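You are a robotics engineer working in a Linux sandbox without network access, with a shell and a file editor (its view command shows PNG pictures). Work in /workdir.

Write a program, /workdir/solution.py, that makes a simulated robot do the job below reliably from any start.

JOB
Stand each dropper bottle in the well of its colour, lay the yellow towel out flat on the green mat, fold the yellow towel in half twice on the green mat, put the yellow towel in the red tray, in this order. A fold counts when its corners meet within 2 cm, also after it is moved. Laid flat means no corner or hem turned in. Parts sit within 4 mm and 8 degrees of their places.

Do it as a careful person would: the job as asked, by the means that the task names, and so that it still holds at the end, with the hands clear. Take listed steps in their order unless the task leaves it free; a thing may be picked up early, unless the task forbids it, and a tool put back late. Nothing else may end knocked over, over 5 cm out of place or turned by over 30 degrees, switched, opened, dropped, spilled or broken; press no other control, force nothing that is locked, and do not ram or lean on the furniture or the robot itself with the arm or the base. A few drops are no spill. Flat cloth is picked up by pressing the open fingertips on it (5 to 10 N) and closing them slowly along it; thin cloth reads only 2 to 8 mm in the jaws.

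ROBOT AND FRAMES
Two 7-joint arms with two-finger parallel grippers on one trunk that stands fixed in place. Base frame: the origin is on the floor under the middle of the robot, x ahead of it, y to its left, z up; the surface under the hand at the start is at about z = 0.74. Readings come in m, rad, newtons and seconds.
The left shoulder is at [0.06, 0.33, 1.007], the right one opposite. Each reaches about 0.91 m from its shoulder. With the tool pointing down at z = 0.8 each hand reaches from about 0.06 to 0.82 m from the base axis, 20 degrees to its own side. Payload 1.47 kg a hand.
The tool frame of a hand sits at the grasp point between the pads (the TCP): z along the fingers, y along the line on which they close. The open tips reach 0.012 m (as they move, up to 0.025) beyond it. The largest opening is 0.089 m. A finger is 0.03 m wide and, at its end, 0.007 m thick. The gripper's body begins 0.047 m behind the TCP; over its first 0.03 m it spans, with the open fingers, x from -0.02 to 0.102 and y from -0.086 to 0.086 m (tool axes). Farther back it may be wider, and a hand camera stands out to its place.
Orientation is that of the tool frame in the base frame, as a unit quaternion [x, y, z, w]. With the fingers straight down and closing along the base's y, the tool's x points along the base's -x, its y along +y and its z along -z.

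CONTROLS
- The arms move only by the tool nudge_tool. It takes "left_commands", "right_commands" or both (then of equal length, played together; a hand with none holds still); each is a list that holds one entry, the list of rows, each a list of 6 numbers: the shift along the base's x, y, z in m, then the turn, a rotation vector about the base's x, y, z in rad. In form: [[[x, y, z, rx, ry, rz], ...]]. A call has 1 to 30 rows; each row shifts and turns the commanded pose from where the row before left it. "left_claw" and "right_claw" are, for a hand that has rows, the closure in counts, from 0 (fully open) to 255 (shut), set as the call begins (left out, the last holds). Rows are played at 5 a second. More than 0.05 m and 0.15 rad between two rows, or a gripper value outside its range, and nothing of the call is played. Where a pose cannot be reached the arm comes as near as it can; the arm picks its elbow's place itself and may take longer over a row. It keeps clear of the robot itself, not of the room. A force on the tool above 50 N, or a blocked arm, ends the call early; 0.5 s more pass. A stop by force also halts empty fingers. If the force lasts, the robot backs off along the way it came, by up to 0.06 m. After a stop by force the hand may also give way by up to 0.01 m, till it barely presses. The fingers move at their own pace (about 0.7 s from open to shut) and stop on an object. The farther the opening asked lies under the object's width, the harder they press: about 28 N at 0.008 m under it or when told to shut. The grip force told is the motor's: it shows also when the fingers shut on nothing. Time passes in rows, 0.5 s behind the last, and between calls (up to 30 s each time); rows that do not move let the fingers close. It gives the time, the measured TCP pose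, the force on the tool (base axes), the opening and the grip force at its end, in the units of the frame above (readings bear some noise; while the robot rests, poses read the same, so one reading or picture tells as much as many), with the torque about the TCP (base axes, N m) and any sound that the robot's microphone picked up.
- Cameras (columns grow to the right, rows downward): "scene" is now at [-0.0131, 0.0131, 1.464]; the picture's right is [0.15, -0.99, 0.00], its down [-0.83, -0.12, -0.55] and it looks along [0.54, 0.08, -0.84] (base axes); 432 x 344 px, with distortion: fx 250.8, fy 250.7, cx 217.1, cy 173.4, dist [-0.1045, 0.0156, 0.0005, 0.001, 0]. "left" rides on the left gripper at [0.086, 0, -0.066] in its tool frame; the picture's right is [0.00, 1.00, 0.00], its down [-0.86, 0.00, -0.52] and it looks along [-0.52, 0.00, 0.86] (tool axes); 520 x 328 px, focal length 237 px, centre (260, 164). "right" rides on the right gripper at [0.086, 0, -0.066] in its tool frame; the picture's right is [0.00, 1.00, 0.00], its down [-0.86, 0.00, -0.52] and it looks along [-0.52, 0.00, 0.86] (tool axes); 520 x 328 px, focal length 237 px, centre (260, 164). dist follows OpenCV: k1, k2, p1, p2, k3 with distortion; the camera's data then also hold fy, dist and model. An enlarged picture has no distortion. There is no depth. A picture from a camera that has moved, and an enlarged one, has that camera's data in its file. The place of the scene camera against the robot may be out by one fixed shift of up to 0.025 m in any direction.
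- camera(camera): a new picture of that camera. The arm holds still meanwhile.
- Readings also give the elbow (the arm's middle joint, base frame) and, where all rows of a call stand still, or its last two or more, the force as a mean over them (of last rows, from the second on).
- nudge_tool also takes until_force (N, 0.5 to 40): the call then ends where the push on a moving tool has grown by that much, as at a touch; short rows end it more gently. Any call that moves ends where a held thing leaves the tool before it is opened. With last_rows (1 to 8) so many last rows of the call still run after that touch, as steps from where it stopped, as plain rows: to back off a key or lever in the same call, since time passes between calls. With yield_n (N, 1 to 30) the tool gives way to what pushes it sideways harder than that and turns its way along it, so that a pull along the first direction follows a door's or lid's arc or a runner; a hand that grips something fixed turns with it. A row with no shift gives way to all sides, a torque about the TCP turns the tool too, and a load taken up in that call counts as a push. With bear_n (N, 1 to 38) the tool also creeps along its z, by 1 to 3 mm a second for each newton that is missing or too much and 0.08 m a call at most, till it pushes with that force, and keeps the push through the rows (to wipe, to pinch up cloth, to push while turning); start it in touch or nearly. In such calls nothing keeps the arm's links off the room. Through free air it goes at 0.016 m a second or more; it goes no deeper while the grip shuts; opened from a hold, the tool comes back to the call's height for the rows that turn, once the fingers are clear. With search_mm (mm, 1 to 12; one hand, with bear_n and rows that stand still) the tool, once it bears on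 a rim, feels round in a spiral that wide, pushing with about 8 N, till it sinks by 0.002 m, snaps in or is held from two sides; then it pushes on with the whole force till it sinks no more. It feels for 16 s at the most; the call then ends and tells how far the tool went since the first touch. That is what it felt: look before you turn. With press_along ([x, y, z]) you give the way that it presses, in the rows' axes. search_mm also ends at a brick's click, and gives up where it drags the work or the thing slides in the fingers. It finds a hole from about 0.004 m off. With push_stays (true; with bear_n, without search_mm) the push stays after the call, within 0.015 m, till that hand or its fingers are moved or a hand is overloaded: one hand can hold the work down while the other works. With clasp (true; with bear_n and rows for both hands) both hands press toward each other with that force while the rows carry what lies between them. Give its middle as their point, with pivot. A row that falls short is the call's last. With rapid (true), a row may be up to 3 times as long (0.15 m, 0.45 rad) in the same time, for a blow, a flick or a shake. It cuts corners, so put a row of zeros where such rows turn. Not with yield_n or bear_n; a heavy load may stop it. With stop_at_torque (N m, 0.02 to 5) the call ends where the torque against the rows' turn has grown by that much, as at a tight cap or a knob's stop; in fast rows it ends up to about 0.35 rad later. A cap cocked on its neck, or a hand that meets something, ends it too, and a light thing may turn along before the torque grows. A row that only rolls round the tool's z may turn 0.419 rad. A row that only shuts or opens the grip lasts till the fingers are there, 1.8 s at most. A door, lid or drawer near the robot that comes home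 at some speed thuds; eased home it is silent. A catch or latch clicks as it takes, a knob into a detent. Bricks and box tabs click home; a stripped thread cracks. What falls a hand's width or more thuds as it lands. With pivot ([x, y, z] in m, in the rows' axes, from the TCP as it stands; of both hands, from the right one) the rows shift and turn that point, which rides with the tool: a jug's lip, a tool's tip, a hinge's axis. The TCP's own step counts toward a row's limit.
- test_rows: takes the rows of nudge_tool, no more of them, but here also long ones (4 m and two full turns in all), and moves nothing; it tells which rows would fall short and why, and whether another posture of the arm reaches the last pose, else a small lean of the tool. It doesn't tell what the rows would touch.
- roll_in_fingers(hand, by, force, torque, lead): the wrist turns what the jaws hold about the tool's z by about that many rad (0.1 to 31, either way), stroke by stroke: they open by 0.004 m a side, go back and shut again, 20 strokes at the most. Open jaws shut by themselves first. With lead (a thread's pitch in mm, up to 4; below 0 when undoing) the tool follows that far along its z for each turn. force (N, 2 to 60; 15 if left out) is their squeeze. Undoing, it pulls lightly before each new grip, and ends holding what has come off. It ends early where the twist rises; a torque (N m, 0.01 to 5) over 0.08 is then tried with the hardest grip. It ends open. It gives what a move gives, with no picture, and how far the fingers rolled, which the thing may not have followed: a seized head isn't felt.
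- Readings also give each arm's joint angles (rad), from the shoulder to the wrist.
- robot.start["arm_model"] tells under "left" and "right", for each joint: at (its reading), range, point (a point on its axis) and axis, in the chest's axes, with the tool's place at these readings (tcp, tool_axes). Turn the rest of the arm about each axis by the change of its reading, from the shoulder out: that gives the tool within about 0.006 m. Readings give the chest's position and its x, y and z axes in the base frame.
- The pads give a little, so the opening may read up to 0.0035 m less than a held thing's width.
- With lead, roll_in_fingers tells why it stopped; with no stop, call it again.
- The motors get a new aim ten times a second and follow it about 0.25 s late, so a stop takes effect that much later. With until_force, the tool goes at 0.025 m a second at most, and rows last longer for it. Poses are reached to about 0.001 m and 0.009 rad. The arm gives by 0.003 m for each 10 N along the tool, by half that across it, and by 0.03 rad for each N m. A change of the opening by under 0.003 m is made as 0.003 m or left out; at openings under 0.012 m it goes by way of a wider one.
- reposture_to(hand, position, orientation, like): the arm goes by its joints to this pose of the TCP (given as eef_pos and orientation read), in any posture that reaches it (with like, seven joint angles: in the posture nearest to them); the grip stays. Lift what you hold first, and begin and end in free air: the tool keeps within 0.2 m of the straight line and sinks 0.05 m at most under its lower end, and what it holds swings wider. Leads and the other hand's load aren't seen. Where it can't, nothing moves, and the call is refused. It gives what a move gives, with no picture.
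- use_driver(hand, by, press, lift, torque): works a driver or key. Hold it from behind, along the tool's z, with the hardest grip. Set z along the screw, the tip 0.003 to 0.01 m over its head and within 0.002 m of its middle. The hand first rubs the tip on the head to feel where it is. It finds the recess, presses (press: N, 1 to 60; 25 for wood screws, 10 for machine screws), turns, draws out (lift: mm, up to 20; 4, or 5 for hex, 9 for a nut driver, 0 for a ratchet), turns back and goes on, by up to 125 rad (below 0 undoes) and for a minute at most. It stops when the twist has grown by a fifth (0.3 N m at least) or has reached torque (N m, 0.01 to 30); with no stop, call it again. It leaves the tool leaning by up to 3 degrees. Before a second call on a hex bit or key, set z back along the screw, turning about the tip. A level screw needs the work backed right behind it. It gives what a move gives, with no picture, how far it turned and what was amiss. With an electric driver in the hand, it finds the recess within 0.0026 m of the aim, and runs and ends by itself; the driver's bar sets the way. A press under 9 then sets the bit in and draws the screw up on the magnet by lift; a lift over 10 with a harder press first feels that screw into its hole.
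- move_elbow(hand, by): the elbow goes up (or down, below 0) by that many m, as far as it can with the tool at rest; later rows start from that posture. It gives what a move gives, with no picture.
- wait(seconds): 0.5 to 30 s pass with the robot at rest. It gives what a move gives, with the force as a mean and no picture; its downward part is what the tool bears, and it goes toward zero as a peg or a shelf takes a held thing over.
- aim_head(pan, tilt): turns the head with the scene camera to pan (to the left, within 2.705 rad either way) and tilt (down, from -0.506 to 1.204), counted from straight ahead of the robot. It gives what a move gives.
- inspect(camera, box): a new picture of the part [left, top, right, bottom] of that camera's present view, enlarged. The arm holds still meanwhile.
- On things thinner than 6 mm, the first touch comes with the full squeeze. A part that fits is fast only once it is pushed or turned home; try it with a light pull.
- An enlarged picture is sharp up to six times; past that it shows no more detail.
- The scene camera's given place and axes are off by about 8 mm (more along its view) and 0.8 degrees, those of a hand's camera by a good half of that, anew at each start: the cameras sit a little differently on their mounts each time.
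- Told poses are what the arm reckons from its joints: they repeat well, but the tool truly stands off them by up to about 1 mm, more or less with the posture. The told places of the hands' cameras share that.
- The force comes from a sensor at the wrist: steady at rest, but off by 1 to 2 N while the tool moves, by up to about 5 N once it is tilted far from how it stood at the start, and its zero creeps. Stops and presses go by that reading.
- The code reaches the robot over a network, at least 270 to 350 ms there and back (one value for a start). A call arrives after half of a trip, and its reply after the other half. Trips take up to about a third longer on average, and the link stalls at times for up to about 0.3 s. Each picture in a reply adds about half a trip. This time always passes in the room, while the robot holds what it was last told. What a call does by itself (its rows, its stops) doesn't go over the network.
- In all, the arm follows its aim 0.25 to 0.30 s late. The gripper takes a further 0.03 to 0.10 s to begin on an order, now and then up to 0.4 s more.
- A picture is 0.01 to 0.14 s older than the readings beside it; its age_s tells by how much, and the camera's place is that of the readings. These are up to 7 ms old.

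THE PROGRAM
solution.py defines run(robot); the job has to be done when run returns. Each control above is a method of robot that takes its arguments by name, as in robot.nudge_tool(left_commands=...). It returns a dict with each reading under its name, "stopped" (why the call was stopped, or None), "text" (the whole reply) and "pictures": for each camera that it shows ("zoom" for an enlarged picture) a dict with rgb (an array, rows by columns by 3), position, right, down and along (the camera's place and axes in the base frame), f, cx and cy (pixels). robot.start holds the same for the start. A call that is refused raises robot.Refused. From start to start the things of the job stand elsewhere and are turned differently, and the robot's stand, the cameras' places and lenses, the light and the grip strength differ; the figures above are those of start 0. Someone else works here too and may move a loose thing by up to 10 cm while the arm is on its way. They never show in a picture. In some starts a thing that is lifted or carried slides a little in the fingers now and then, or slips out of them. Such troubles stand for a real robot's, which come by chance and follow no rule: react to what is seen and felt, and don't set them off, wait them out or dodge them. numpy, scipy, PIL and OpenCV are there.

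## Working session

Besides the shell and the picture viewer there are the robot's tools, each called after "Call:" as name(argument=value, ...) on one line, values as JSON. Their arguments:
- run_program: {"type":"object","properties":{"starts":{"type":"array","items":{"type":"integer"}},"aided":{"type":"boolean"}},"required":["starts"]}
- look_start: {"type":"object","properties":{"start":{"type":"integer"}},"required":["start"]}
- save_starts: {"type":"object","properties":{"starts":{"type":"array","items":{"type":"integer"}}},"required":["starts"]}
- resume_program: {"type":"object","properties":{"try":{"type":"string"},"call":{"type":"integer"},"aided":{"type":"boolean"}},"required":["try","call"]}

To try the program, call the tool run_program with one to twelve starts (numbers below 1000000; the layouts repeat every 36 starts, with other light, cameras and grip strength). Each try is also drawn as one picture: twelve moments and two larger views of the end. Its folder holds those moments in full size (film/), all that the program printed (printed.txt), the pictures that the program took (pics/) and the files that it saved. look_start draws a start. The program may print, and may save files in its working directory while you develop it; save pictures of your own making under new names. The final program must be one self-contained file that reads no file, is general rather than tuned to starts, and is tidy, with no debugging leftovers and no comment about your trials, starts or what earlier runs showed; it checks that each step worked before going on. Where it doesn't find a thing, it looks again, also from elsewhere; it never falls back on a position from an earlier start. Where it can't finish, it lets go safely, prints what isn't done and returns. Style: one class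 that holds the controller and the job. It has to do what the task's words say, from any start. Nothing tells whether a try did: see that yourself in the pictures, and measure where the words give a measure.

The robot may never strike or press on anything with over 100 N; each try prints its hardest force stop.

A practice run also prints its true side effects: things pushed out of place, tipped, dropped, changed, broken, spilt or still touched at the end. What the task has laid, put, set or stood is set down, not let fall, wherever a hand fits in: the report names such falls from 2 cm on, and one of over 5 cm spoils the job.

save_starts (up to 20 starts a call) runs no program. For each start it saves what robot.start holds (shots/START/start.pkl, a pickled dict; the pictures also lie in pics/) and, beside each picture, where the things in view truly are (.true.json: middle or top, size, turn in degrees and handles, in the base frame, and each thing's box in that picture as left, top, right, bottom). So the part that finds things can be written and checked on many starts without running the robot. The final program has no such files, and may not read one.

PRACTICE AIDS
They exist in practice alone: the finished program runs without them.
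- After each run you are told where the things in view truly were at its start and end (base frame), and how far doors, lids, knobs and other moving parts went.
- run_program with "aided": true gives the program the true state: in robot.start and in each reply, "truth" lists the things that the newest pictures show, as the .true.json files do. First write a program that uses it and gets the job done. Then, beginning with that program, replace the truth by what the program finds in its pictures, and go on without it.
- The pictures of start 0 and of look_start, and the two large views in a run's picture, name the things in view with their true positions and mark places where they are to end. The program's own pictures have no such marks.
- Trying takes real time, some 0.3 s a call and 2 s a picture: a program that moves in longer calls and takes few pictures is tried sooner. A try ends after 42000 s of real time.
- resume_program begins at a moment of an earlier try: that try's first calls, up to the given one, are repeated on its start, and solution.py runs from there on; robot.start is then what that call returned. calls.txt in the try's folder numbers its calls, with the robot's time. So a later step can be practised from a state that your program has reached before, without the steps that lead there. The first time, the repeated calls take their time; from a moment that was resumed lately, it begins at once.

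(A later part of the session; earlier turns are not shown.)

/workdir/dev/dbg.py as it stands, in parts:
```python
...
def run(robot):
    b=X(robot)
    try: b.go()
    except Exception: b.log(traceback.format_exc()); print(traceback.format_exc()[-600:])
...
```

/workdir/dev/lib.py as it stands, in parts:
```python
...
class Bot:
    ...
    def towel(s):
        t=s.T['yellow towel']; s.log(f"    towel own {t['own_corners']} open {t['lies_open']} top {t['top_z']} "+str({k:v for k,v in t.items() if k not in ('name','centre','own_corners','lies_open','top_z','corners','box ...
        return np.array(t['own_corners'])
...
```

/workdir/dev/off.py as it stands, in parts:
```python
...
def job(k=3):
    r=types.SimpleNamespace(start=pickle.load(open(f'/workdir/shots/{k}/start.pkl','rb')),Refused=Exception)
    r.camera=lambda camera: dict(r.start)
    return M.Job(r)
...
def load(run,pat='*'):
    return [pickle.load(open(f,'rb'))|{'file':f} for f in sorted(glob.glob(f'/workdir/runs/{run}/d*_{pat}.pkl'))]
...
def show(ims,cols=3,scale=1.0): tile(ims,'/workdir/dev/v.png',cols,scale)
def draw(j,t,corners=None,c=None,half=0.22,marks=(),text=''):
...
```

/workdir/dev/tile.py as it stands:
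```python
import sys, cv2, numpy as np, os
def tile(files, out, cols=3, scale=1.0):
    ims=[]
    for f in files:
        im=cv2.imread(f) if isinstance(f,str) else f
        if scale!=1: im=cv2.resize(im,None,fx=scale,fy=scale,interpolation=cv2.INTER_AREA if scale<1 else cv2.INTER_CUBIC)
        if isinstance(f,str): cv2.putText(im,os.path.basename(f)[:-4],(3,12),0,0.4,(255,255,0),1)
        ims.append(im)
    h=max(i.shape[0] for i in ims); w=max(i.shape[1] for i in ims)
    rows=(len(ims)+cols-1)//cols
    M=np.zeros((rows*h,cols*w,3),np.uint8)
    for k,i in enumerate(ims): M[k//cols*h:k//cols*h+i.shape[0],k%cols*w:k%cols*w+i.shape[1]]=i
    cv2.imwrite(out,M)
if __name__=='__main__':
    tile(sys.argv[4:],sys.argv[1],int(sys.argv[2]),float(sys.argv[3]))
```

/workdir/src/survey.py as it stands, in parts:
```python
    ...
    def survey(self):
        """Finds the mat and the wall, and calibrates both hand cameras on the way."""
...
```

Call:
run_program(starts=[3,5,6,18,11,23], aided=true)

```text
start 3: the program ran to its end; ended at 272 s after 122 calls; force stops 1, the hardest at 51 N; side effects: none; picture: runs/008_start3/film.png
truly, at the start (base frame, m): red dropper bottle middle [0.637, 0.43, 0.778], turned 75.0 degrees; orange dropper bottle middle [0.332, 0.297, 0.778], turned -13.0 degrees; yellow dropper bottle middle [0.333, 0.414, 0.778], turned -136.0 degrees; green dropper bottle middle [0.337, 0.246, 0.778], turned 53.0 degrees; teal dropper bottle middle [0.525, 0.245, 0.778], turned 69.0 degrees; blue dropper bottle middle [0.337, 0.358, 0.778], turned 118.0 degrees; purple dropper bottle middle [0.514, 0.328, 0.778], turned -27.0 degrees; pink dropper bottle middle [0.391, 0.246, 0.778], turned 159.0 degrees; brown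 dropper bottle middle [0.464, 0.357, 0.778], turned 56.0 degrees; black dropper bottle middle [0.465, 0.283, 0.778], turned -74.0 degrees; white dropper bottle middle [0.466, 0.417, 0.778], turned -85.0 degrees; yellow towel middle [0.404, -0.219, 0.758], its own corners [[0.319, -0.287, 0.741], [0.387, -0.262, 0.741], [0.425, -0.241, 0.792], [0.327, -0.19, 0.755]], 19% lying open; green mat top [0.51, 0.025, 0.742], turned -90.0 degrees; red tray top [0.65, -0.285, 0.744], turned -90.0 degrees; bottle stand middle [0.63, 0.3, 0.767], turned -90.0 degrees
truly, at the end (base frame, m): red dropper bottle middle [0.637, 0.43, 0.778], turned 75.0 degrees; orange dropper bottle middle [0.332, 0.297, 0.778], turned -13.0 degrees; yellow dropper bottle middle [0.333, 0.414, 0.778], turned -136.0 degrees; green dropper bottle middle [0.337, 0.246, 0.778], turned 53.0 degrees; teal dropper bottle middle [0.525, 0.245, 0.778], turned 69.0 degrees; blue dropper bottle middle [0.337, 0.358, 0.778], turned 118.0 degrees; purple dropper bottle middle [0.514, 0.328, 0.778], turned -27.0 degrees; pink dropper bottle middle [0.391, 0.246, 0.778], turned 159.0 degrees; brown dropper bottle middle [0.464, 0.357, 0.778], turned 56.0 degrees; black dropper bottle middle [0.465, 0.283, 0.778], turned -74.0 degrees; white dropper bottle middle [0.466, 0.417, 0.778], turned -85.0 degrees; yellow towel middle [0.471, -0.136, 0.754], its own corners [[0.291, -0.136, 0.741], [0.453, -0.1, 0.759], [0.643, -0.151, 0.751], [0.503, -0.137, 0.743]], 32% lying open; green mat top [0.51, 0.025, 0.742], turned -90.0 degrees; red tray top [0.65, -0.285, 0.744], turned -90.0 degrees; bottle stand middle [0.633, 0.301, 0.767], turned -88.0 degrees

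start 5: the program ran to its end; ended at 223 s after 101 calls; force stops 0; side effects: none; picture: runs/008_start5/film.png
truly, at the start (base frame, m): red dropper bottle middle [0.216, 0.239, 0.778], turned -6.0 degrees; orange dropper bottle middle [0.244, 0.368, 0.778], turned -54.0 degrees; yellow dropper bottle middle [0.309, 0.412, 0.778], turned 176.0 degrees; green dropper bottle middle [0.374, 0.357, 0.778], turned 13.0 degrees; teal dropper bottle middle [0.537, 0.418, 0.778], turned -140.0 degrees; blue dropper bottle middle [0.209, 0.302, 0.778], turned -87.0 degrees; purple dropper bottle middle [0.369, 0.254, 0.778], turned 15.0 degrees; pink dropper bottle middle [0.421, 0.389, 0.778], turned -73.0 degrees; brown dropper bottle middle [0.315, 0.345, 0.778], turned 62.0 degrees; black dropper bottle middle [0.427, 0.32, 0.778], turned -160.0 degrees; white dropper bottle middle [0.285, 0.289, 0.778], turned -49.0 degrees; yellow towel middle [0.317, -0.28, 0.756], its own corners [[0.242, -0.353, 0.741], [0.305, -0.321, 0.741], [0.329, -0.268, 0.79], [0.219, -0.265, 0.747]], 20% lying open; green mat top [0.41, 0.025, 0.742], turned -90.0 degrees; red tray top [0.58, -0.315, 0.744], turned -95.0 degrees; bottle stand middle [0.53, 0.3, 0.767], turned -90.0 degrees
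truly, at the end (base frame, m): red dropper bottle middle [0.216, 0.239, 0.778], turned -6.0 degrees; orange dropper bottle middle [0.244, 0.368, 0.778], turned -54.0 degrees; yellow dropper bottle middle [0.309, 0.412, 0.778], turned 176.0 degrees; green dropper bottle middle [0.374, 0.357, 0.778], turned 13.0 degrees; teal dropper bottle middle [0.537, 0.418, 0.778], turned -140.0 degrees; blue dropper bottle middle [0.209, 0.302, 0.778], turned -87.0 degrees; purple dropper bottle middle [0.369, 0.254, 0.778], turned 15.0 degrees; pink dropper bottle middle [0.421, 0.389, 0.778], turned -73.0 degrees; brown dropper bottle middle [0.315, 0.345, 0.778], turned 62.0 degrees; black dropper bottle middle [0.427, 0.32, 0.778], turned -160.0 degrees; white dropper bottle middle [0.285, 0.289, 0.778], turned -49.0 degrees; yellow towel middle [0.505, 0.039, 0.752], its own corners [[0.465, 0.204, 0.754], [0.461, 0.039, 0.754], [0.583, -0.099, 0.749], [0.39, 0.083, 0.743]], 35% lying open; green mat top [0.41, 0.025, 0.742], turned -90.0 degrees; red tray top [0.58, -0.315, 0.744], turned -95.0 degrees; bottle stand middle [0.53, 0.3, 0.767], turned -90.0 degrees

start 6: the program ran to its end; ended at 229 s after 103 calls; force stops 0; side effects: none; picture: runs/008_start6/film.png
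truly, at the start (base frame, m): red dropper bottle middle [0.424, 0.382, 0.778], turned -132.0 degrees; orange dropper bottle middle [0.581, 0.364, 0.778], turned -59.0 degrees; yellow dropper bottle middle [0.522, 0.394, 0.778], turned 161.0 degrees; green dropper bottle middle [0.426, 0.328, 0.778], turned -48.0 degrees; teal dropper bottle middle [0.497, 0.45, 0.778], turned -10.0 degrees; blue dropper bottle middle [0.484, 0.503, 0.778], turned -91.0 degrees; purple dropper bottle middle [0.451, 0.444, 0.778], turned 84.0 degrees; pink dropper bottle middle [0.58, 0.492, 0.778], turned -22.0 degrees; brown dropper bottle middle [0.482, 0.345, 0.778], turned 154.0 degrees; black dropper bottle middle [0.416, 0.275, 0.778], turned 25.0 degrees; white dropper bottle middle [0.531, 0.507, 0.778], turned 52.0 degrees; yellow towel middle [0.515, -0.177, 0.758], its own corners [[0.456, -0.272, 0.741], [0.517, -0.233, 0.741], [0.519, -0.157, 0.769], [0.452, -0.13, 0.759]], 20% lying open; green mat top [0.61, 0.125, 0.742], turned -90.0 degrees; red tray top [0.812, -0.208, 0.744], turned -84.0 degrees
truly, at the end (base frame, m): red dropper bottle middle [0.424, 0.382, 0.778], turned -132.0 degrees; orange dropper bottle middle [0.581, 0.364, 0.778], turned -59.0 degrees; yellow dropper bottle middle [0.522, 0.394, 0.778], turned 161.0 degrees; green dropper bottle middle [0.426, 0.328, 0.778], turned -48.0 degrees; teal dropper bottle middle [0.497, 0.45, 0.778], turned -10.0 degrees; blue dropper bottle middle [0.484, 0.503, 0.778], turned -91.0 degrees; purple dropper bottle middle [0.451, 0.444, 0.778], turned 84.0 degrees; pink dropper bottle middle [0.58, 0.492, 0.778], turned -22.0 degrees; brown dropper bottle middle [0.482, 0.345, 0.778], turned 154.0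 degrees; black dropper bottle middle [0.416, 0.275, 0.778], turned 25.0 degrees; white dropper bottle middle [0.531, 0.507, 0.778], turned 52.0 degrees; yellow towel middle [0.625, 0.116, 0.744], its own corners [[0.753, 0.275, 0.743], [0.752, -0.011, 0.744], [0.498, -0.041, 0.747], [0.47, 0.246, 0.743]], 94% lying open; green mat top [0.61, 0.125, 0.742], turned -90.0 degrees; red tray top [0.812, -0.208, 0.744], turned -84.0 degrees

start 18: the program ran to its end; ended at 236 s after 102 calls; force stops 0; side effects: none; picture: runs/008_start18/film.png
truly, at the start (base frame, m): red dropper bottle middle [0.531, 0.238, 0.778], turned 178.0 degrees; orange dropper bottle middle [0.829, 0.432, 0.778], turned -26.0 degrees; yellow dropper bottle middle [0.616, 0.286, 0.778], turned 35.0 degrees; green dropper bottle middle [0.548, 0.354, 0.778], turned 46.0 degrees; teal dropper bottle middle [0.731, 0.243, 0.778], turned 147.0 degrees; blue dropper bottle middle [0.602, 0.37, 0.778], turned -133.0 degrees; purple dropper bottle middle [0.672, 0.252, 0.778], turned 179.0 degrees; pink dropper bottle middle [0.704, 0.383, 0.778], turned -146.0 degrees; brown dropper bottle middle [0.568, 0.434, 0.778], turned 23.0 degrees; black dropper bottle middle [0.675, 0.304, 0.778], turned -168.0 degrees; white dropper bottle middle [0.758, 0.415, 0.778], turned 171.0 degrees; yellow towel middle [0.61, -0.271, 0.758], its own corners [[0.53, -0.353, 0.741], [0.611, -0.285, 0.741], [0.617, -0.291, 0.797], [0.512, -0.256, 0.741]], 21% lying open; green mat top [0.71, 0.025, 0.742], turned -90.0 degrees; red tray top [0.896, -0.296, 0.744], turned -82.0 degrees; bottle stand middle [0.83, 0.3, 0.767], turned -90.0 degrees
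truly, at the end (base frame, m): red dropper bottle middle [0.531, 0.238, 0.778], turned 178.0 degrees; orange dropper bottle middle [0.829, 0.432, 0.778], turned -26.0 degrees; yellow dropper bottle middle [0.616, 0.286, 0.778], turned 35.0 degrees; green dropper bottle middle [0.548, 0.354, 0.778], turned 46.0 degrees; teal dropper bottle middle [0.731, 0.243, 0.778], turned 147.0 degrees; blue dropper bottle middle [0.602, 0.37, 0.778], turned -133.0 degrees; purple dropper bottle middle [0.672, 0.252, 0.778], turned 179.0 degrees; pink dropper bottle middle [0.704, 0.383, 0.778], turned -146.0 degrees; brown dropper bottle middle [0.568, 0.434, 0.778], turned 23.0 degrees; black dropper bottle middle [0.675, 0.304, 0.778], turned -168.0 degrees; white dropper bottle middle [0.758, 0.415, 0.778], turned 171.0 degrees; yellow towel middle [0.719, 0.017, 0.752], its own corners [[0.598, -0.132, 0.747], [0.703, 0.107, 0.744], [0.768, 0.176, 0.743], [0.844, -0.078, 0.743]], 55% lying open; green mat top [0.71, 0.025, 0.742], turned -90.0 degrees; red tray top [0.896, -0.296, 0.744], turned -82.0 degrees

start 11: the program ran to its end; ended at 240 s after 104 calls; force stops 0; side effects: none; picture: runs/008_start11/film.png
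truly, at the start (base frame, m): red dropper bottle middle [0.473, 0.321, 0.778], turned -16.0 degrees; orange dropper bottle middle [0.663, 0.492, 0.778], turned 76.0 degrees; yellow dropper bottle middle [0.545, 0.416, 0.778], turned -14.0 degrees; green dropper bottle middle [0.403, 0.324, 0.778], turned -101.0 degrees; teal dropper bottle middle [0.386, 0.487, 0.778], turned -86.0 degrees; blue dropper bottle middle [0.444, 0.483, 0.778], turned 89.0 degrees; purple dropper bottle middle [0.544, 0.467, 0.778], turned 9.0 degrees; pink dropper bottle middle [0.539, 0.29, 0.778], turned 37.0 degrees; brown dropper bottle middle [0.522, 0.354, 0.778], turned 129.0 degrees; black dropper bottle middle [0.467, 0.406, 0.778], turned 160.0 degrees; white dropper bottle middle [0.416, 0.367, 0.778], turned -3.0 degrees; yellow towel middle [0.439, -0.233, 0.758], its own corners [[0.396, -0.337, 0.741], [0.46, -0.301, 0.745], [0.441, -0.199, 0.741], [0.354, -0.272, 0.749]], 23% lying open; green mat top [0.56, 0.075, 0.742], turned -90.0 degrees; red tray top [0.735, -0.246, 0.744], turned -75.0 degrees; bottle stand middle [0.68, 0.35, 0.767], turned -90.0 degrees; red tray middle [0.735, -0.246, 0.754], turned -75.0 degrees
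truly, at the end (base frame, m): red dropper bottle middle [0.473, 0.321, 0.778], turned -16.0 degrees; orange dropper bottle middle [0.663, 0.492, 0.778], turned 76.0 degrees; yellow dropper bottle middle [0.545, 0.416, 0.778], turned -14.0 degrees; green dropper bottle middle [0.403, 0.324, 0.778], turned -101.0 degrees; teal dropper bottle middle [0.386, 0.487, 0.778], turned -86.0 degrees; blue dropper bottle middle [0.444, 0.483, 0.778], turned 89.0 degrees; purple dropper bottle middle [0.544, 0.467, 0.778], turned 9.0 degrees; pink dropper bottle middle [0.539, 0.29, 0.778], turned 37.0 degrees; brown dropper bottle middle [0.522, 0.354, 0.778], turned 129.0 degrees; black dropper bottle middle [0.467, 0.406, 0.778], turned 160.0 degrees; white dropper bottle middle [0.416, 0.367, 0.778], turned -3.0 degrees; yellow towel middle [0.599, -0.076, 0.752], its own corners [[0.428, -0.13, 0.742], [0.676, -0.133, 0.741], [0.659, 0.009, 0.744], [0.678, -0.144, 0.753]], 33% lying open; green mat top [0.56, 0.075, 0.742], turned -90.0 degrees; red tray top [0.735, -0.246, 0.744], turned -75.0 degrees

start 23: the program ran to its end; ended at 229 s after 103 calls; force stops 0; side effects: none; picture: runs/008_start23/film.png
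truly, at the start (base frame, m): red dropper bottle middle [0.599, 0.41, 0.778], turned 89.0 degrees; orange dropper bottle middle [0.678, 0.349, 0.778], turned -40.0 degrees; yellow dropper bottle middle [0.663, 0.259, 0.778], turned 168.0 degrees; green dropper bottle middle [0.555, 0.352, 0.778], turned -75.0 degrees; teal dropper bottle middle [0.514, 0.283, 0.778], turned -82.0 degrees; blue dropper bottle middle [0.509, 0.405, 0.778], turned 34.0 degrees; purple dropper bottle middle [0.472, 0.351, 0.778], turned 135.0 degrees; pink dropper bottle middle [0.497, 0.23, 0.778], turned -15.0 degrees; brown dropper bottle middle [0.625, 0.329, 0.778], turned 130.0 degrees; black dropper bottle middle [0.565, 0.234, 0.778], turned -7.0 degrees; white dropper bottle middle [0.665, 0.401, 0.778], turned -39.0 degrees; yellow towel middle [0.572, -0.218, 0.759], its own corners [[0.497, -0.291, 0.741], [0.561, -0.259, 0.741], [0.583, -0.218, 0.787], [0.494, -0.196, 0.759]], 21% lying open; green mat top [0.66, 0.025, 0.742], turned -90.0 degrees; red tray top [0.847, -0.286, 0.744], turned -72.0 degrees; bottle stand middle [0.78, 0.3, 0.767], turned -90.0 degrees
truly, at the end (base frame, m): red dropper bottle middle [0.599, 0.41, 0.778], turned 89.0 degrees; orange dropper bottle middle [0.678, 0.349, 0.778], turned -40.0 degrees; yellow dropper bottle middle [0.663, 0.259, 0.778], turned 168.0 degrees; green dropper bottle middle [0.555, 0.352, 0.778], turned -75.0 degrees; teal dropper bottle middle [0.514, 0.283, 0.778], turned -82.0 degrees; blue dropper bottle middle [0.509, 0.405, 0.778], turned 34.0 degrees; purple dropper bottle middle [0.472, 0.351, 0.778], turned 135.0 degrees; pink dropper bottle middle [0.497, 0.23, 0.778], turned -15.0 degrees; brown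 dropper bottle middle [0.625, 0.329, 0.778], turned 130.0 degrees; black dropper bottle middle [0.565, 0.234, 0.778], turned -7.0 degrees; white dropper bottle middle [0.665, 0.401, 0.778], turned -39.0 degrees; yellow towel middle [0.737, 0.017, 0.752], its own corners [[0.654, -0.08, 0.743], [0.705, -0.122, 0.744], [0.634, 0.116, 0.75], [0.704, 0.064, 0.752]], 40% lying open; green mat top [0.66, 0.025, 0.742], turned -90.0 degrees; red tray top [0.847, -0.286, 0.744], turned -72.0 degrees
```

```bash
cd /workdir
cat > dev/tv.py <<'E'
"towel views of runs: python3 tv.py run k k k"
from off import *
def views(run):
    D=load(run); out=[]; j=job(int(run.split('start')[1])%36)
    for i,d in enumerate(D):
        if 'towel' not in d: continue
        j.mat,j.mat_size,j.mat_yaw,j.mat_z,j.wall_y=d['geo']; j.mount=d['mount']; t=d['towel']; T=d['truth'].get('yellow towel',{})
        marks=D[i+1].get('marks',[]) if i+1<len(D) else []
        c=j.mat if np.abs(t['middle']-j.mat).max()<0.08 else t['middle']
        out.append(draw(j,t,T.get('own_corners'),c,0.21,marks,f"{run[4:]} #{len(out)} n{d['n']} {T.get('lies_open')} A{t['area']:.3f}"))
    return out
if __name__=='__main__':
    R=[views(f'{sys.argv[1]}_start{k}') for k in sys.argv[2:]]; n=max(map(len,R))
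    if len(R)==1: show(R[0],min(n,4),0.9)
    else: show([im for r in R for im in r+[r[0]*0]*(n-len(r))],n,min(1,1800/420/n))
E
cd dev; python3 tv.py 008 3 5 6; grep -h survey ../runs/008_*/log.txt; cut -c1-210 ../runs/008_start6/log.txt
```

```text
[30 t=55 r=150] survey True [-0.0004 -0.0007] z 0.7410 size [0.3569 0.357 ] yaw -0.0006 wall 0.472
[30 t=59 r=159] survey True [ 0.0005 -0.0005] z 0.7410 size [0.3591 0.3588] yaw 0.0032 wall 0.473
[29 t=54 r=145] survey True [-0.0005  0.    ] z 0.7417 size [0.3575 0.3579] yaw 0.0029 wall 0.475
[30 t=55 r=153] survey True [-0.0001  0.0004] z 0.7407 size [0.3604 0.3602] yaw 0.0012 wall 0.473
[33 t=59 r=166] survey True [-0.0001 -0.0001] z 0.7416 size [0.3594 0.3594] yaw 0.0001 wall 0.473
[28 t=50 r=137] survey True [ 0.0003 -0.0004] z 0.7416 size [0.3596 0.3596] yaw -0.0007 wall 0.473
   plan FAILED [('right', 6)] best {'right': [0.9, 1.0]}
[28 t=50 r=137] survey True [ 0.0003 -0.0004] z 0.7416 size [0.3596 0.3596] yaw -0.0007 wall 0.473
[33 t=57 r=158] seen area 0.0166
    towel [[0.456, -0.272, 0.741], [0.517, -0.233, 0.741], [0.519, -0.157, 0.769], [0.452, -0.13, 0.759]] open 0.2 top 0.8 
[37 t=73 r=294] pinched ['right'] {'right': (2, 1.1)} | r [0.5789, -0.1202, 0.769] F[0.0, 0.7, 6.7] w0.0037
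    towel [[0.458, -0.27, 0.741], [0.517, -0.233, 0.741], [0.528, -0.13, 0.741], [0.468, -0.122, 0.759]] open 0.19 top 0.796 
[43 t=88 r=443] trail [ 0.582 -0.095] True
[46 t=92 r=455] seen area 0.0353
    towel [[0.659, 0.264, 0.743], [0.56, 0.092, 0.743], [0.64, -0.034, 0.743], [0.555, 0.188, 0.751]] open 0.4 top 0.789 
  pair 0.14 [0.517 0.171] [ 0.576 -0.065]
[51 t=109 r=602] pinched ['right', 'left'] {'right': (0, 0.9), 'left': (0, 0.8)} | r [0.586, -0.0441, 0.7703] F[0.9, -0.5, 7.2] w0.0065 | l [0.5296, 0.159, 0.7698] F[-1.0, 0.9, 8.1] w0.0041
    towel [[0.663, 0.265, 0.743], [0.561, 0.092, 0.743], [0.633, -0.051, 0.743], [0.557, 0.181, 0.743]] open 0.38 top 0.768 
[53 t=114 r=654] taut | l [0.7505, 0.244, 1.0658] F[-0.6, -2.0, 0.1] w0.0037 | r [0.7452, -0.0008, 1.0654] F[1.1, 2.8, -0.8] w0.0037
    towel [[0.739, 0.261, 0.835], [0.764, -0.026, 0.848], [0.797, 0.0, 1.036], [0.796, 0.244, 1.044]] open 0.16 top 1.071 
[58 t=122 r=734] spread 0.2448 | l [0.4853, 0.2414, 0.8794] F[-0.1, 0.6, 0.0] w0.0296 | r [0.4854, 0.0058, 0.8789] F[-0.1, -0.8, -0.4] w0.0296
   plan FAILED [('left', 3)] best {'left': [30.2, 30.3]}
[62 t=126 r=746] seen area 0.0477
    towel [[0.635, 0.259, 0.743], [0.626, -0.024, 0.751], [0.543, -0.012, 0.747], [0.529, 0.256, 0.743]] open 0.54 top 0.775 
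  pair 0.35 [0.634 0.258] [ 0.628 -0.026]
[67 t=143 r=841] pinched ['right'] {'right': (1, 0.6), 'left': (40, 1.5)} | r [0.6156, -0.0185, 0.769] F[-0.7, -0.3, 6.8] w0.002 | l [0.6158, 0.2462, 0.7687] F[-0.6, -0.3, 6.6] w0.0007
    towel [[0.634, 0.257, 0.743], [0.624, -0.029, 0.743], [0.548, -0.008, 0.747], [0.531, 0.254, 0.743]] open 0.54 top 0.775 
[69 t=147 r=867] spread None | l [0.6149, 0.2475, 0.9342] F[-0.2, 0.1, 0.1] w0.0296 | r [0.6146, -0.0198, 0.9343] F[0.3, 0.2, 0.5] w0.0299
[74 t=155 r=888] seen area 0.0484
    towel [[0.638, 0.257, 0.743], [0.626, -0.027, 0.747], [0.546, -0.009, 0.747], [0.531, 0.254, 0.743]] open 0.55 top 0.775 
  pair 0.29 [0.637 0.257] [ 0.626 -0.027]
[79 t=174 r=1004] pinched ['right', 'left'] {'right': (1, 0.7), 'left': (0, 1.1)} | r [0.6153, -0.0145, 0.7696] F[-1.2, -0.4, 7.2] w0.0027 | l [0.6271, 0.2358, 0.7687] F[-0.7, 0.3, 7.5] w0.0024
    towel [[0.638, 0.257, 0.753], [0.637, -0.023, 0.751], [0.55, -0.008, 0.747], [0.531, 0.253, 0.743]] open 0.54 top 0.775 
[81 t=180 r=1059] taut | l [0.4585, 0.2599, 1.0628] F[-0.7, -1.9, 0.2] w0.0024 | r [0.4595, -0.0115, 1.062] F[0.0, 2.1, 0.3] w0.0017
    towel [[0.475, 0.277, 1.047], [0.487, 0.008, 1.028], [0.434, -0.024, 0.804], [0.41, 0.259, 0.795]] open 0.15 top 1.049 
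[86 t=189 r=1137] spread 0.27140000000000003 | l [0.7348, 0.2583, 0.8791] F[-1.0, 0.0, -0.6] w0.0296 | r [0.7293, -0.0126, 0.8807] F[1.0, -0.2, -0.3] w0.0296
[91 t=197 r=1160] seen area 0.0828
    towel [[0.755, 0.273, 0.747], [0.751, -0.008, 0.744], [0.507, -0.052, 0.748], [0.464, 0.242, 0.743]] open 0.93 top 0.764 
  pair 0.71 [0.757 0.274] [0.464 0.241]
[96 t=217 r=1268] pinched ['left'] {'left': (20, 1.4), 'right': (0, 1.0)} | l [0.737, 0.2596, 0.769] F[-2.7, 0.0, 6.9] w0.0024 | r [0.4844, 0.2265, 0.7679] F[-0.8, -1.1, 7.2] w0.0
    towel [[0.743, 0.275, 0.742], [0.752, -0.011, 0.744], [0.497, -0.041, 0.747], [0.471, 0.248, 0.743]] open 0.91 top 0.763 
[98 t=221 r=1293] spread None | l [0.7355, 0.2604, 0.9336] F[-0.6, -0.1, 0.3] w0.0296 | r [0.4816, 0.2259, 0.9311] F[0.0, -0.2, -0.1] w0.0299
[103 t=227 r=1310] seen area 0.0833
    towel [[0.753, 0.275, 0.743], [0.752, -0.011, 0.744], [0.498, -0.041, 0.747], [0.47, 0.246, 0.743]] open 0.94 top 0.763 
```

View /workdir/dev/v.png

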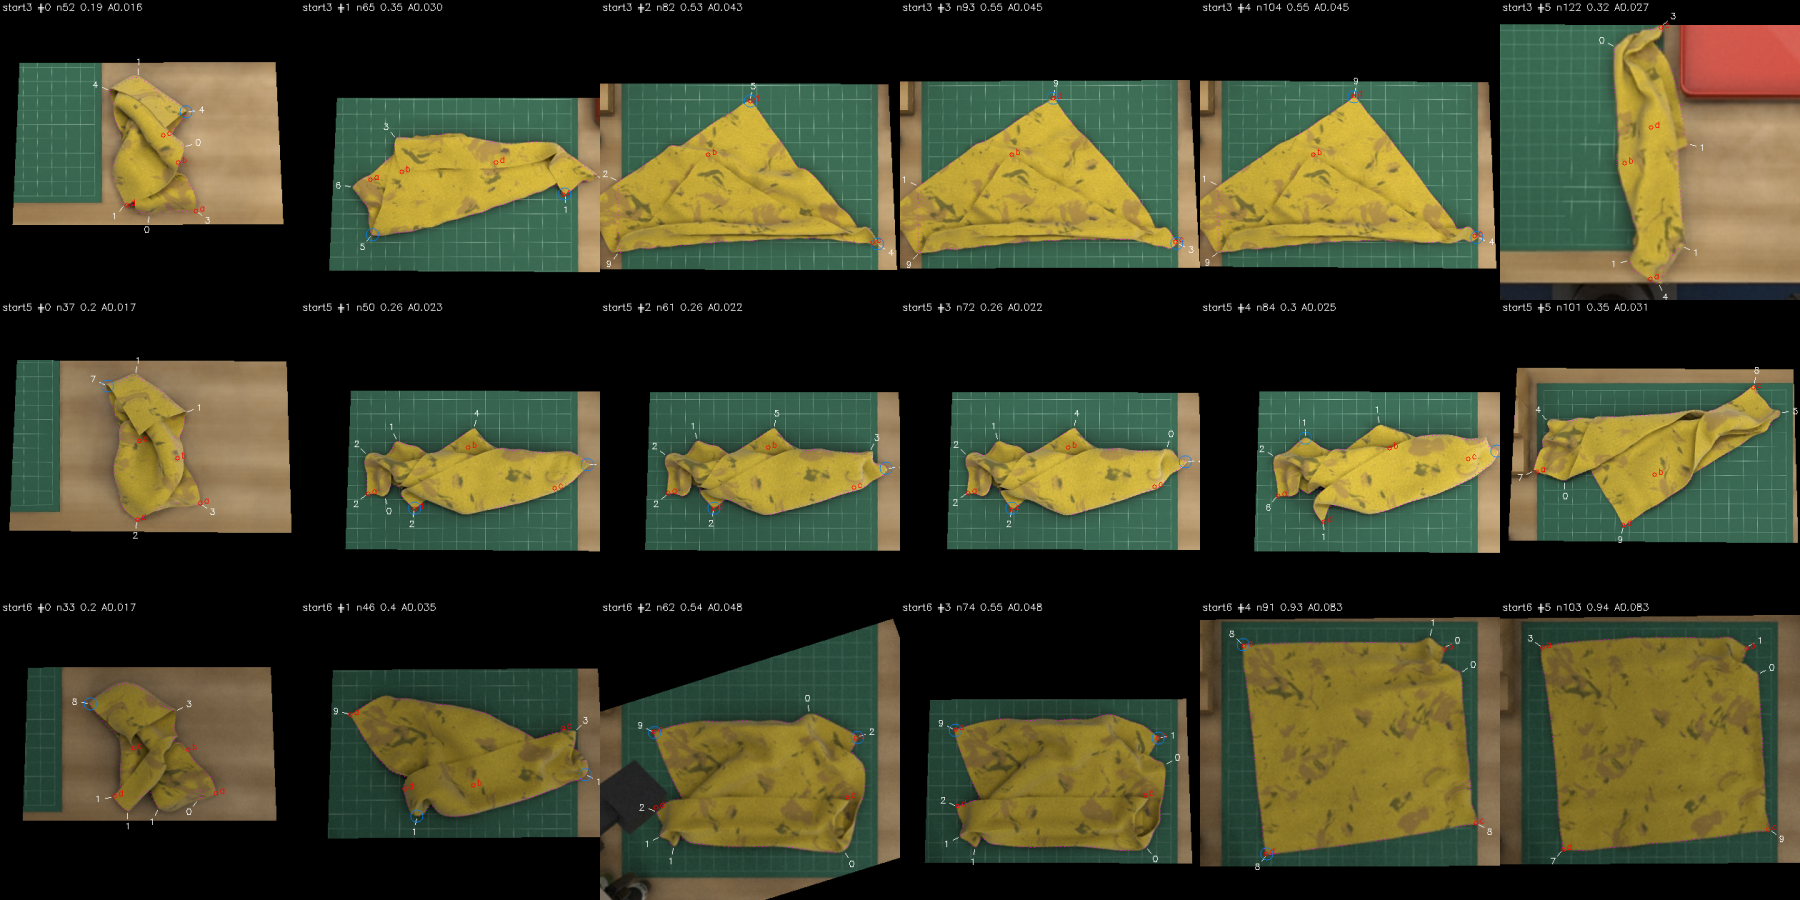

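```bash
cd /workdir/dev; python3 tv.py 008 11 18 23; for k in 3 5 11 18 23; do echo == $k; grep -v "towel \[\[\|seen\|survey" ../runs/008_start$k/log.txt | sed -E 's/ r=[0-9]+//; s/\| ([lr]) \[[^]]*, ([0-9.]+)\]/|\1 z\2/g; s/.right./R/g; s/.left./L/g' | sed -E 's/(spread [^ ]{1,6}).*/\1/' | cut -c1-190; done
```

```text
== 3
[56 t=109] pinched [R] {R: (3, 1.1)} |r z0.7671 F[-0.7, 0.0, 5.6] w0.0025
[62 t=123] trail [ 0.457 -0.273] True
  pair 0.33 [0.391 0.134] [ 0.447 -0.136]
[70 t=145] pinched [R, L] {R: (0, 0.6), L: (0, 1.1)} |r z0.7698 F[-1.2, -1.5, 7.3] w0.0021 |l z0.7689 F[-1.5, 0.4, 6.9] w0.0025
[72 t=152] taut |l z1.0646 F[0.2, -3.0, -0.2] w0.0025 |r z1.0657 F[0.2, 2.6, -0.2] w0.0021
[77 t=163] spread 0.3578
  pair 0.61 [0.578 0.025] [ 0.378 -0.154]
[87 t=187] pinched [] {R: (30, 1.9), L: (11, 1.3)} |r z0.77 F[-0.8, 0.7, 7.5] w0.0004 |l z0.7682 F[-1.5, 1.0, 8.5] w0.0
[89 t=192] spread None
  pair 0.72 [0.581 0.021] [ 0.379 -0.153]
[98 t=216] pinched [R] {R: (47, 2.1), L: (11, 1.4)} |r z0.7723 F[0.5, 1.2, 6.9] w0.0068 |l z0.7684 F[-0.4, 1.0, 7.2] w0.0008
[100 t=222] spread None
  pair 0.90 [0.584 0.019] [ 0.387 -0.152]
[110 t=246] pinched [R, L] {R: (41, 2.2), L: (8, 1.2)} |r z0.7687 F[0.7, 0.8, 6.6] w0.0036 |l z0.7709 F[-0.9, -0.1, 7.2] w0.0015
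[112 t=253] taut |l z1.0644 F[0.6, 0.4, -0.4] w0.0 |r z1.0626 F[-0.1, -0.1, 0.1] w0.0036
   (113 nudge_tool) stopped in row 11 Lhand): the force on the tool passed its limit at 51 N (the readings are from after the stop); the commande
[115 t=260] spread None
== 5
[41 t=79] pinched [R] {R: (3, 1.2)} |r z0.7683 F[-0.4, -0.1, 7.2] w0.0027
[47 t=94] trail [ 0.406 -0.223] True
  pair 0.29 [0.328 0.074] [ 0.388 -0.168]
[55 t=115] pinched [R] {R: (13, 1.6), L: (3, 1.0)} |r z0.771 F[-2.9, -0.4, 7.9] w0.0039 |l z0.771 F[-0.6, 1.1, 5.6] w0.0009
[57 t=119] spread None
  pair 0.28 [0.328 0.075] [ 0.384 -0.166]
[66 t=138] pinched [R] {R: (3, 1.4), L: (3, 1.1)} |r z0.7716 F[-2.6, -0.3, 8.0] w0.0051 |l z0.7705 F[0.2, -0.5, 5.6] w0.0
[68 t=143] spread None
  pair 0.26 [0.327 0.077] [ 0.393 -0.165]
[77 t=167] pinched [R, L] {R: (13, 1.6), L: (3, 1.2)} |r z0.7707 F[-1.4, -2.3, 8.0] w0.0045 |l z0.7697 F[0.2, 1.8, 6.0] w0.0021
   (78 nudge_tool) stopped in row 4 Lhand): the held thingLthe tool; the commanded pose is now the measured one
[80 t=172] spread None
  pair 0.26 [0.426 0.087] [ 0.407 -0.181]
[89 t=198] pinched [R, L] {R: (1, 1.4), L: (0, 1.0)} |r z0.7704 F[0.9, 0.0, 7.2] w0.0072 |l z0.7708 F[-0.9, -1.2, 8.1] w0.0039
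[91 t=204] taut |l z1.0632 F[-0.1, -2.5, -0.5] w0.0015 |r z1.0644 F[0.1, 2.5, 0.1] w0.0021
[96 t=213] spread 0.3073
== 11
[39 t=74] pinched [R] {R: (0, 1.4)} |r z0.7688 F[-0.1, -1.1, 6.9] w0.0068
[45 t=88] trail [ 0.397 -0.335] True
  pair 0.17 [0.571 0.135] [ 0.529 -0.128]
[53 t=108] pinched [R, L] {R: (41, 1.6), L: (0, 0.8)} |r z0.7685 F[-1.8, 1.1, 6.7] w0.0029 |l z0.771 F[0.2, -1.3, 7.3] w0.0029
[55 t=113] taut |l z1.0619 F[-0.1, -2.1, 0.3] w0.0023 |r z1.0632 F[0.0, 1.4, -0.3] w0.0029
[60 t=123] spread 0.2502
   plan FAILED [(L, 50), (R, 50)] best {L: [103.3, 103.3], R: [1.0, 1.2]}
   plan FAILED [(L, 50), (R, 50)] best {L: [1.2, 1.2], R: [103.3, 103.5]}
  pair 0.52 [ 0.443 -0.001] [ 0.701 -0.061]
[70 t=153] pinched [R] {R: (0, 0.9), L: (20, 1.3)} |r z0.7689 F[-2.5, -1.8, 7.3] w0.0083 |l z0.7678 F[-1.1, 0.9, 6.3] w0.0
[72 t=157] spread None
   plan FAILED [(L, 50), (R, 50)] best {L: [103.4, 103.4], R: [1.0, 1.1]}
   plan FAILED [(L, 50), (R, 50)] best {L: [1.2, 1.4], R: [103.4, 103.5]}
  pair 0.50 [0.443 0.   ] [ 0.708 -0.061]
[81 t=183] pinched [R] {R: (21, 1.1), L: (0, 1.1)} |r z0.768 F[-1.8, -0.8, 7.8] w0.0023 |l z0.768 F[-0.4, 0.1, 7.7] w0.0
[83 t=187] spread None
   plan FAILED [(L, 50), (R, 50)] best {L: [102.9, 103.0], R: [0.9, 1.1]}
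   plan FAILED [(L, 50), (R, 50)] best {L: [1.1, 1.3], R: [102.9, 103.1]}
  pair 0.37 [0.444 0.002] [ 0.71 -0.06]
[92 t=215] pinched [R, L] {R: (0, 1.0), L: (20, 1.2)} |r z0.768 F[-0.5, 0.3, 6.7] w0.0039 |l z0.7682 F[-1.2, -0.1, 7.0] w0.0016
[94 t=223] taut |l z1.0649 F[0.3, -0.4, -0.6] w0.0 |r z1.063 F[0.5, -0.4, 0.8] w0.0031
[99 t=233] spread 0.3614
== 18
[39 t=85] pinched [R] {R: (0, 1.2)} |r z0.7673 F[-1.1, 0.2, 6.1] w0.0036
[45 t=100] trail [ 0.532 -0.352] True
  pair 0.10 [ 0.604 -0.002] [ 0.684 -0.175]
[54 t=120] pinched [R] {R: (41, 1.4), L: (0, 0.9)} |r z0.7682 F[-1.8, -1.2, 6.7] w0.0017 |l z0.7685 F[-2.1, -1.2, 7.5] w0.0
[56 t=124] spread None
  pair 0.06 [ 0.599 -0.012] [ 0.691 -0.168]
[68 t=152] pinched [R] {R: (7, 1.4), L: (0, 0.8)} |r z0.7704 F[-1.5, -0.6, 7.4] w0.0023 |l z0.7687 F[0.0, -1.6, 7.0] w0.0008
[70 t=156] spread None
  pair 0.08 [ 0.599 -0.012] [ 0.686 -0.177]
[81 t=183] pinched [R] {R: (7, 1.3), L: (0, 0.9)} |r z0.7709 F[-0.3, -0.4, 7.5] w0.0027 |l z0.7687 F[-1.6, -1.0, 6.8] w0.0004
[83 t=187] spread None
  pair 0.08 [ 0.599 -0.015] [ 0.687 -0.179]
[93 t=214] pinched [R, L] {R: (7, 1.3), L: (3, 0.9)} |r z0.7707 F[0.2, -0.5, 8.0] w0.0032 |l z0.7704 F[-0.8, 0.9, 7.2] w0.0027
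[95 t=222] taut |l z1.0617 F[0.2, -1.6, -0.1] w0.0013 |r z1.0602 F[0.7, 1.7, -0.7] w0.0021
   (96 nudge_tool) stopped in row 10 Lhand): the held thingLthe tool; the commanded pose is now the measured one
[98 t=228] spread None
== 23
[37 t=73] pinched [R] {R: (30, 1.3)} |r z0.7699 F[0.4, -1.3, 7.9] w0.0032
[43 t=87] trail [ 0.498 -0.289] True
  pair 0.29 [0.716 0.069] [ 0.616 -0.17 ]
[51 t=110] pinched [R, L] {R: (41, 1.7), L: (8, 0.9)} |r z0.7689 F[-0.3, 0.4, 7.1] w0.0029 |l z0.768 F[0.5, 0.3, 6.5] w0.0029
[53 t=115] taut |l z1.065 F[0.2, -0.1, 0.1] w0.0016 |r z1.0624 F[-0.1, 0.0, 0.1] w0.0006
[58 t=124] spread 0.2502
  pair 0.21 [0.786 0.139] [0.586 0.025]
[68 t=153] pinched [R, L] {R: (7, 0.8), L: (8, 1.4)} |r z0.7726 F[2.2, 1.7, 6.9] w0.0035 |l z0.768 F[-2.0, 0.5, 6.9] w0.0032
[70 t=158] taut |l z1.0654 F[0.5, -3.0, 0.1] w0.0032 |r z1.063 F[-0.5, 2.9, 0.4] w0.0035
[75 t=168] spread 0.2126
  pair 0.97 [0.8   0.129] [ 0.815 -0.1  ]
[86 t=191] pinched [L] {R: (49, 2.0), L: (19, 2.0)} |r z0.7719 F[-0.2, -1.9, 6.6] w0.0 |l z0.769 F[-1.5, 0.3, 7.1] w0.0035
[88 t=196] spread None
  pair 0.49 [0.633 0.116] [ 0.657 -0.079]
[97 t=216] pinched [L] {R: (0, 1.0), L: (8, 1.4)} |r z0.7689 F[-0.8, -2.3, 7.8] w0.0 |l z0.7693 F[-1.1, -0.7, 6.3] w0.0019
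[99 t=221] spread None
```

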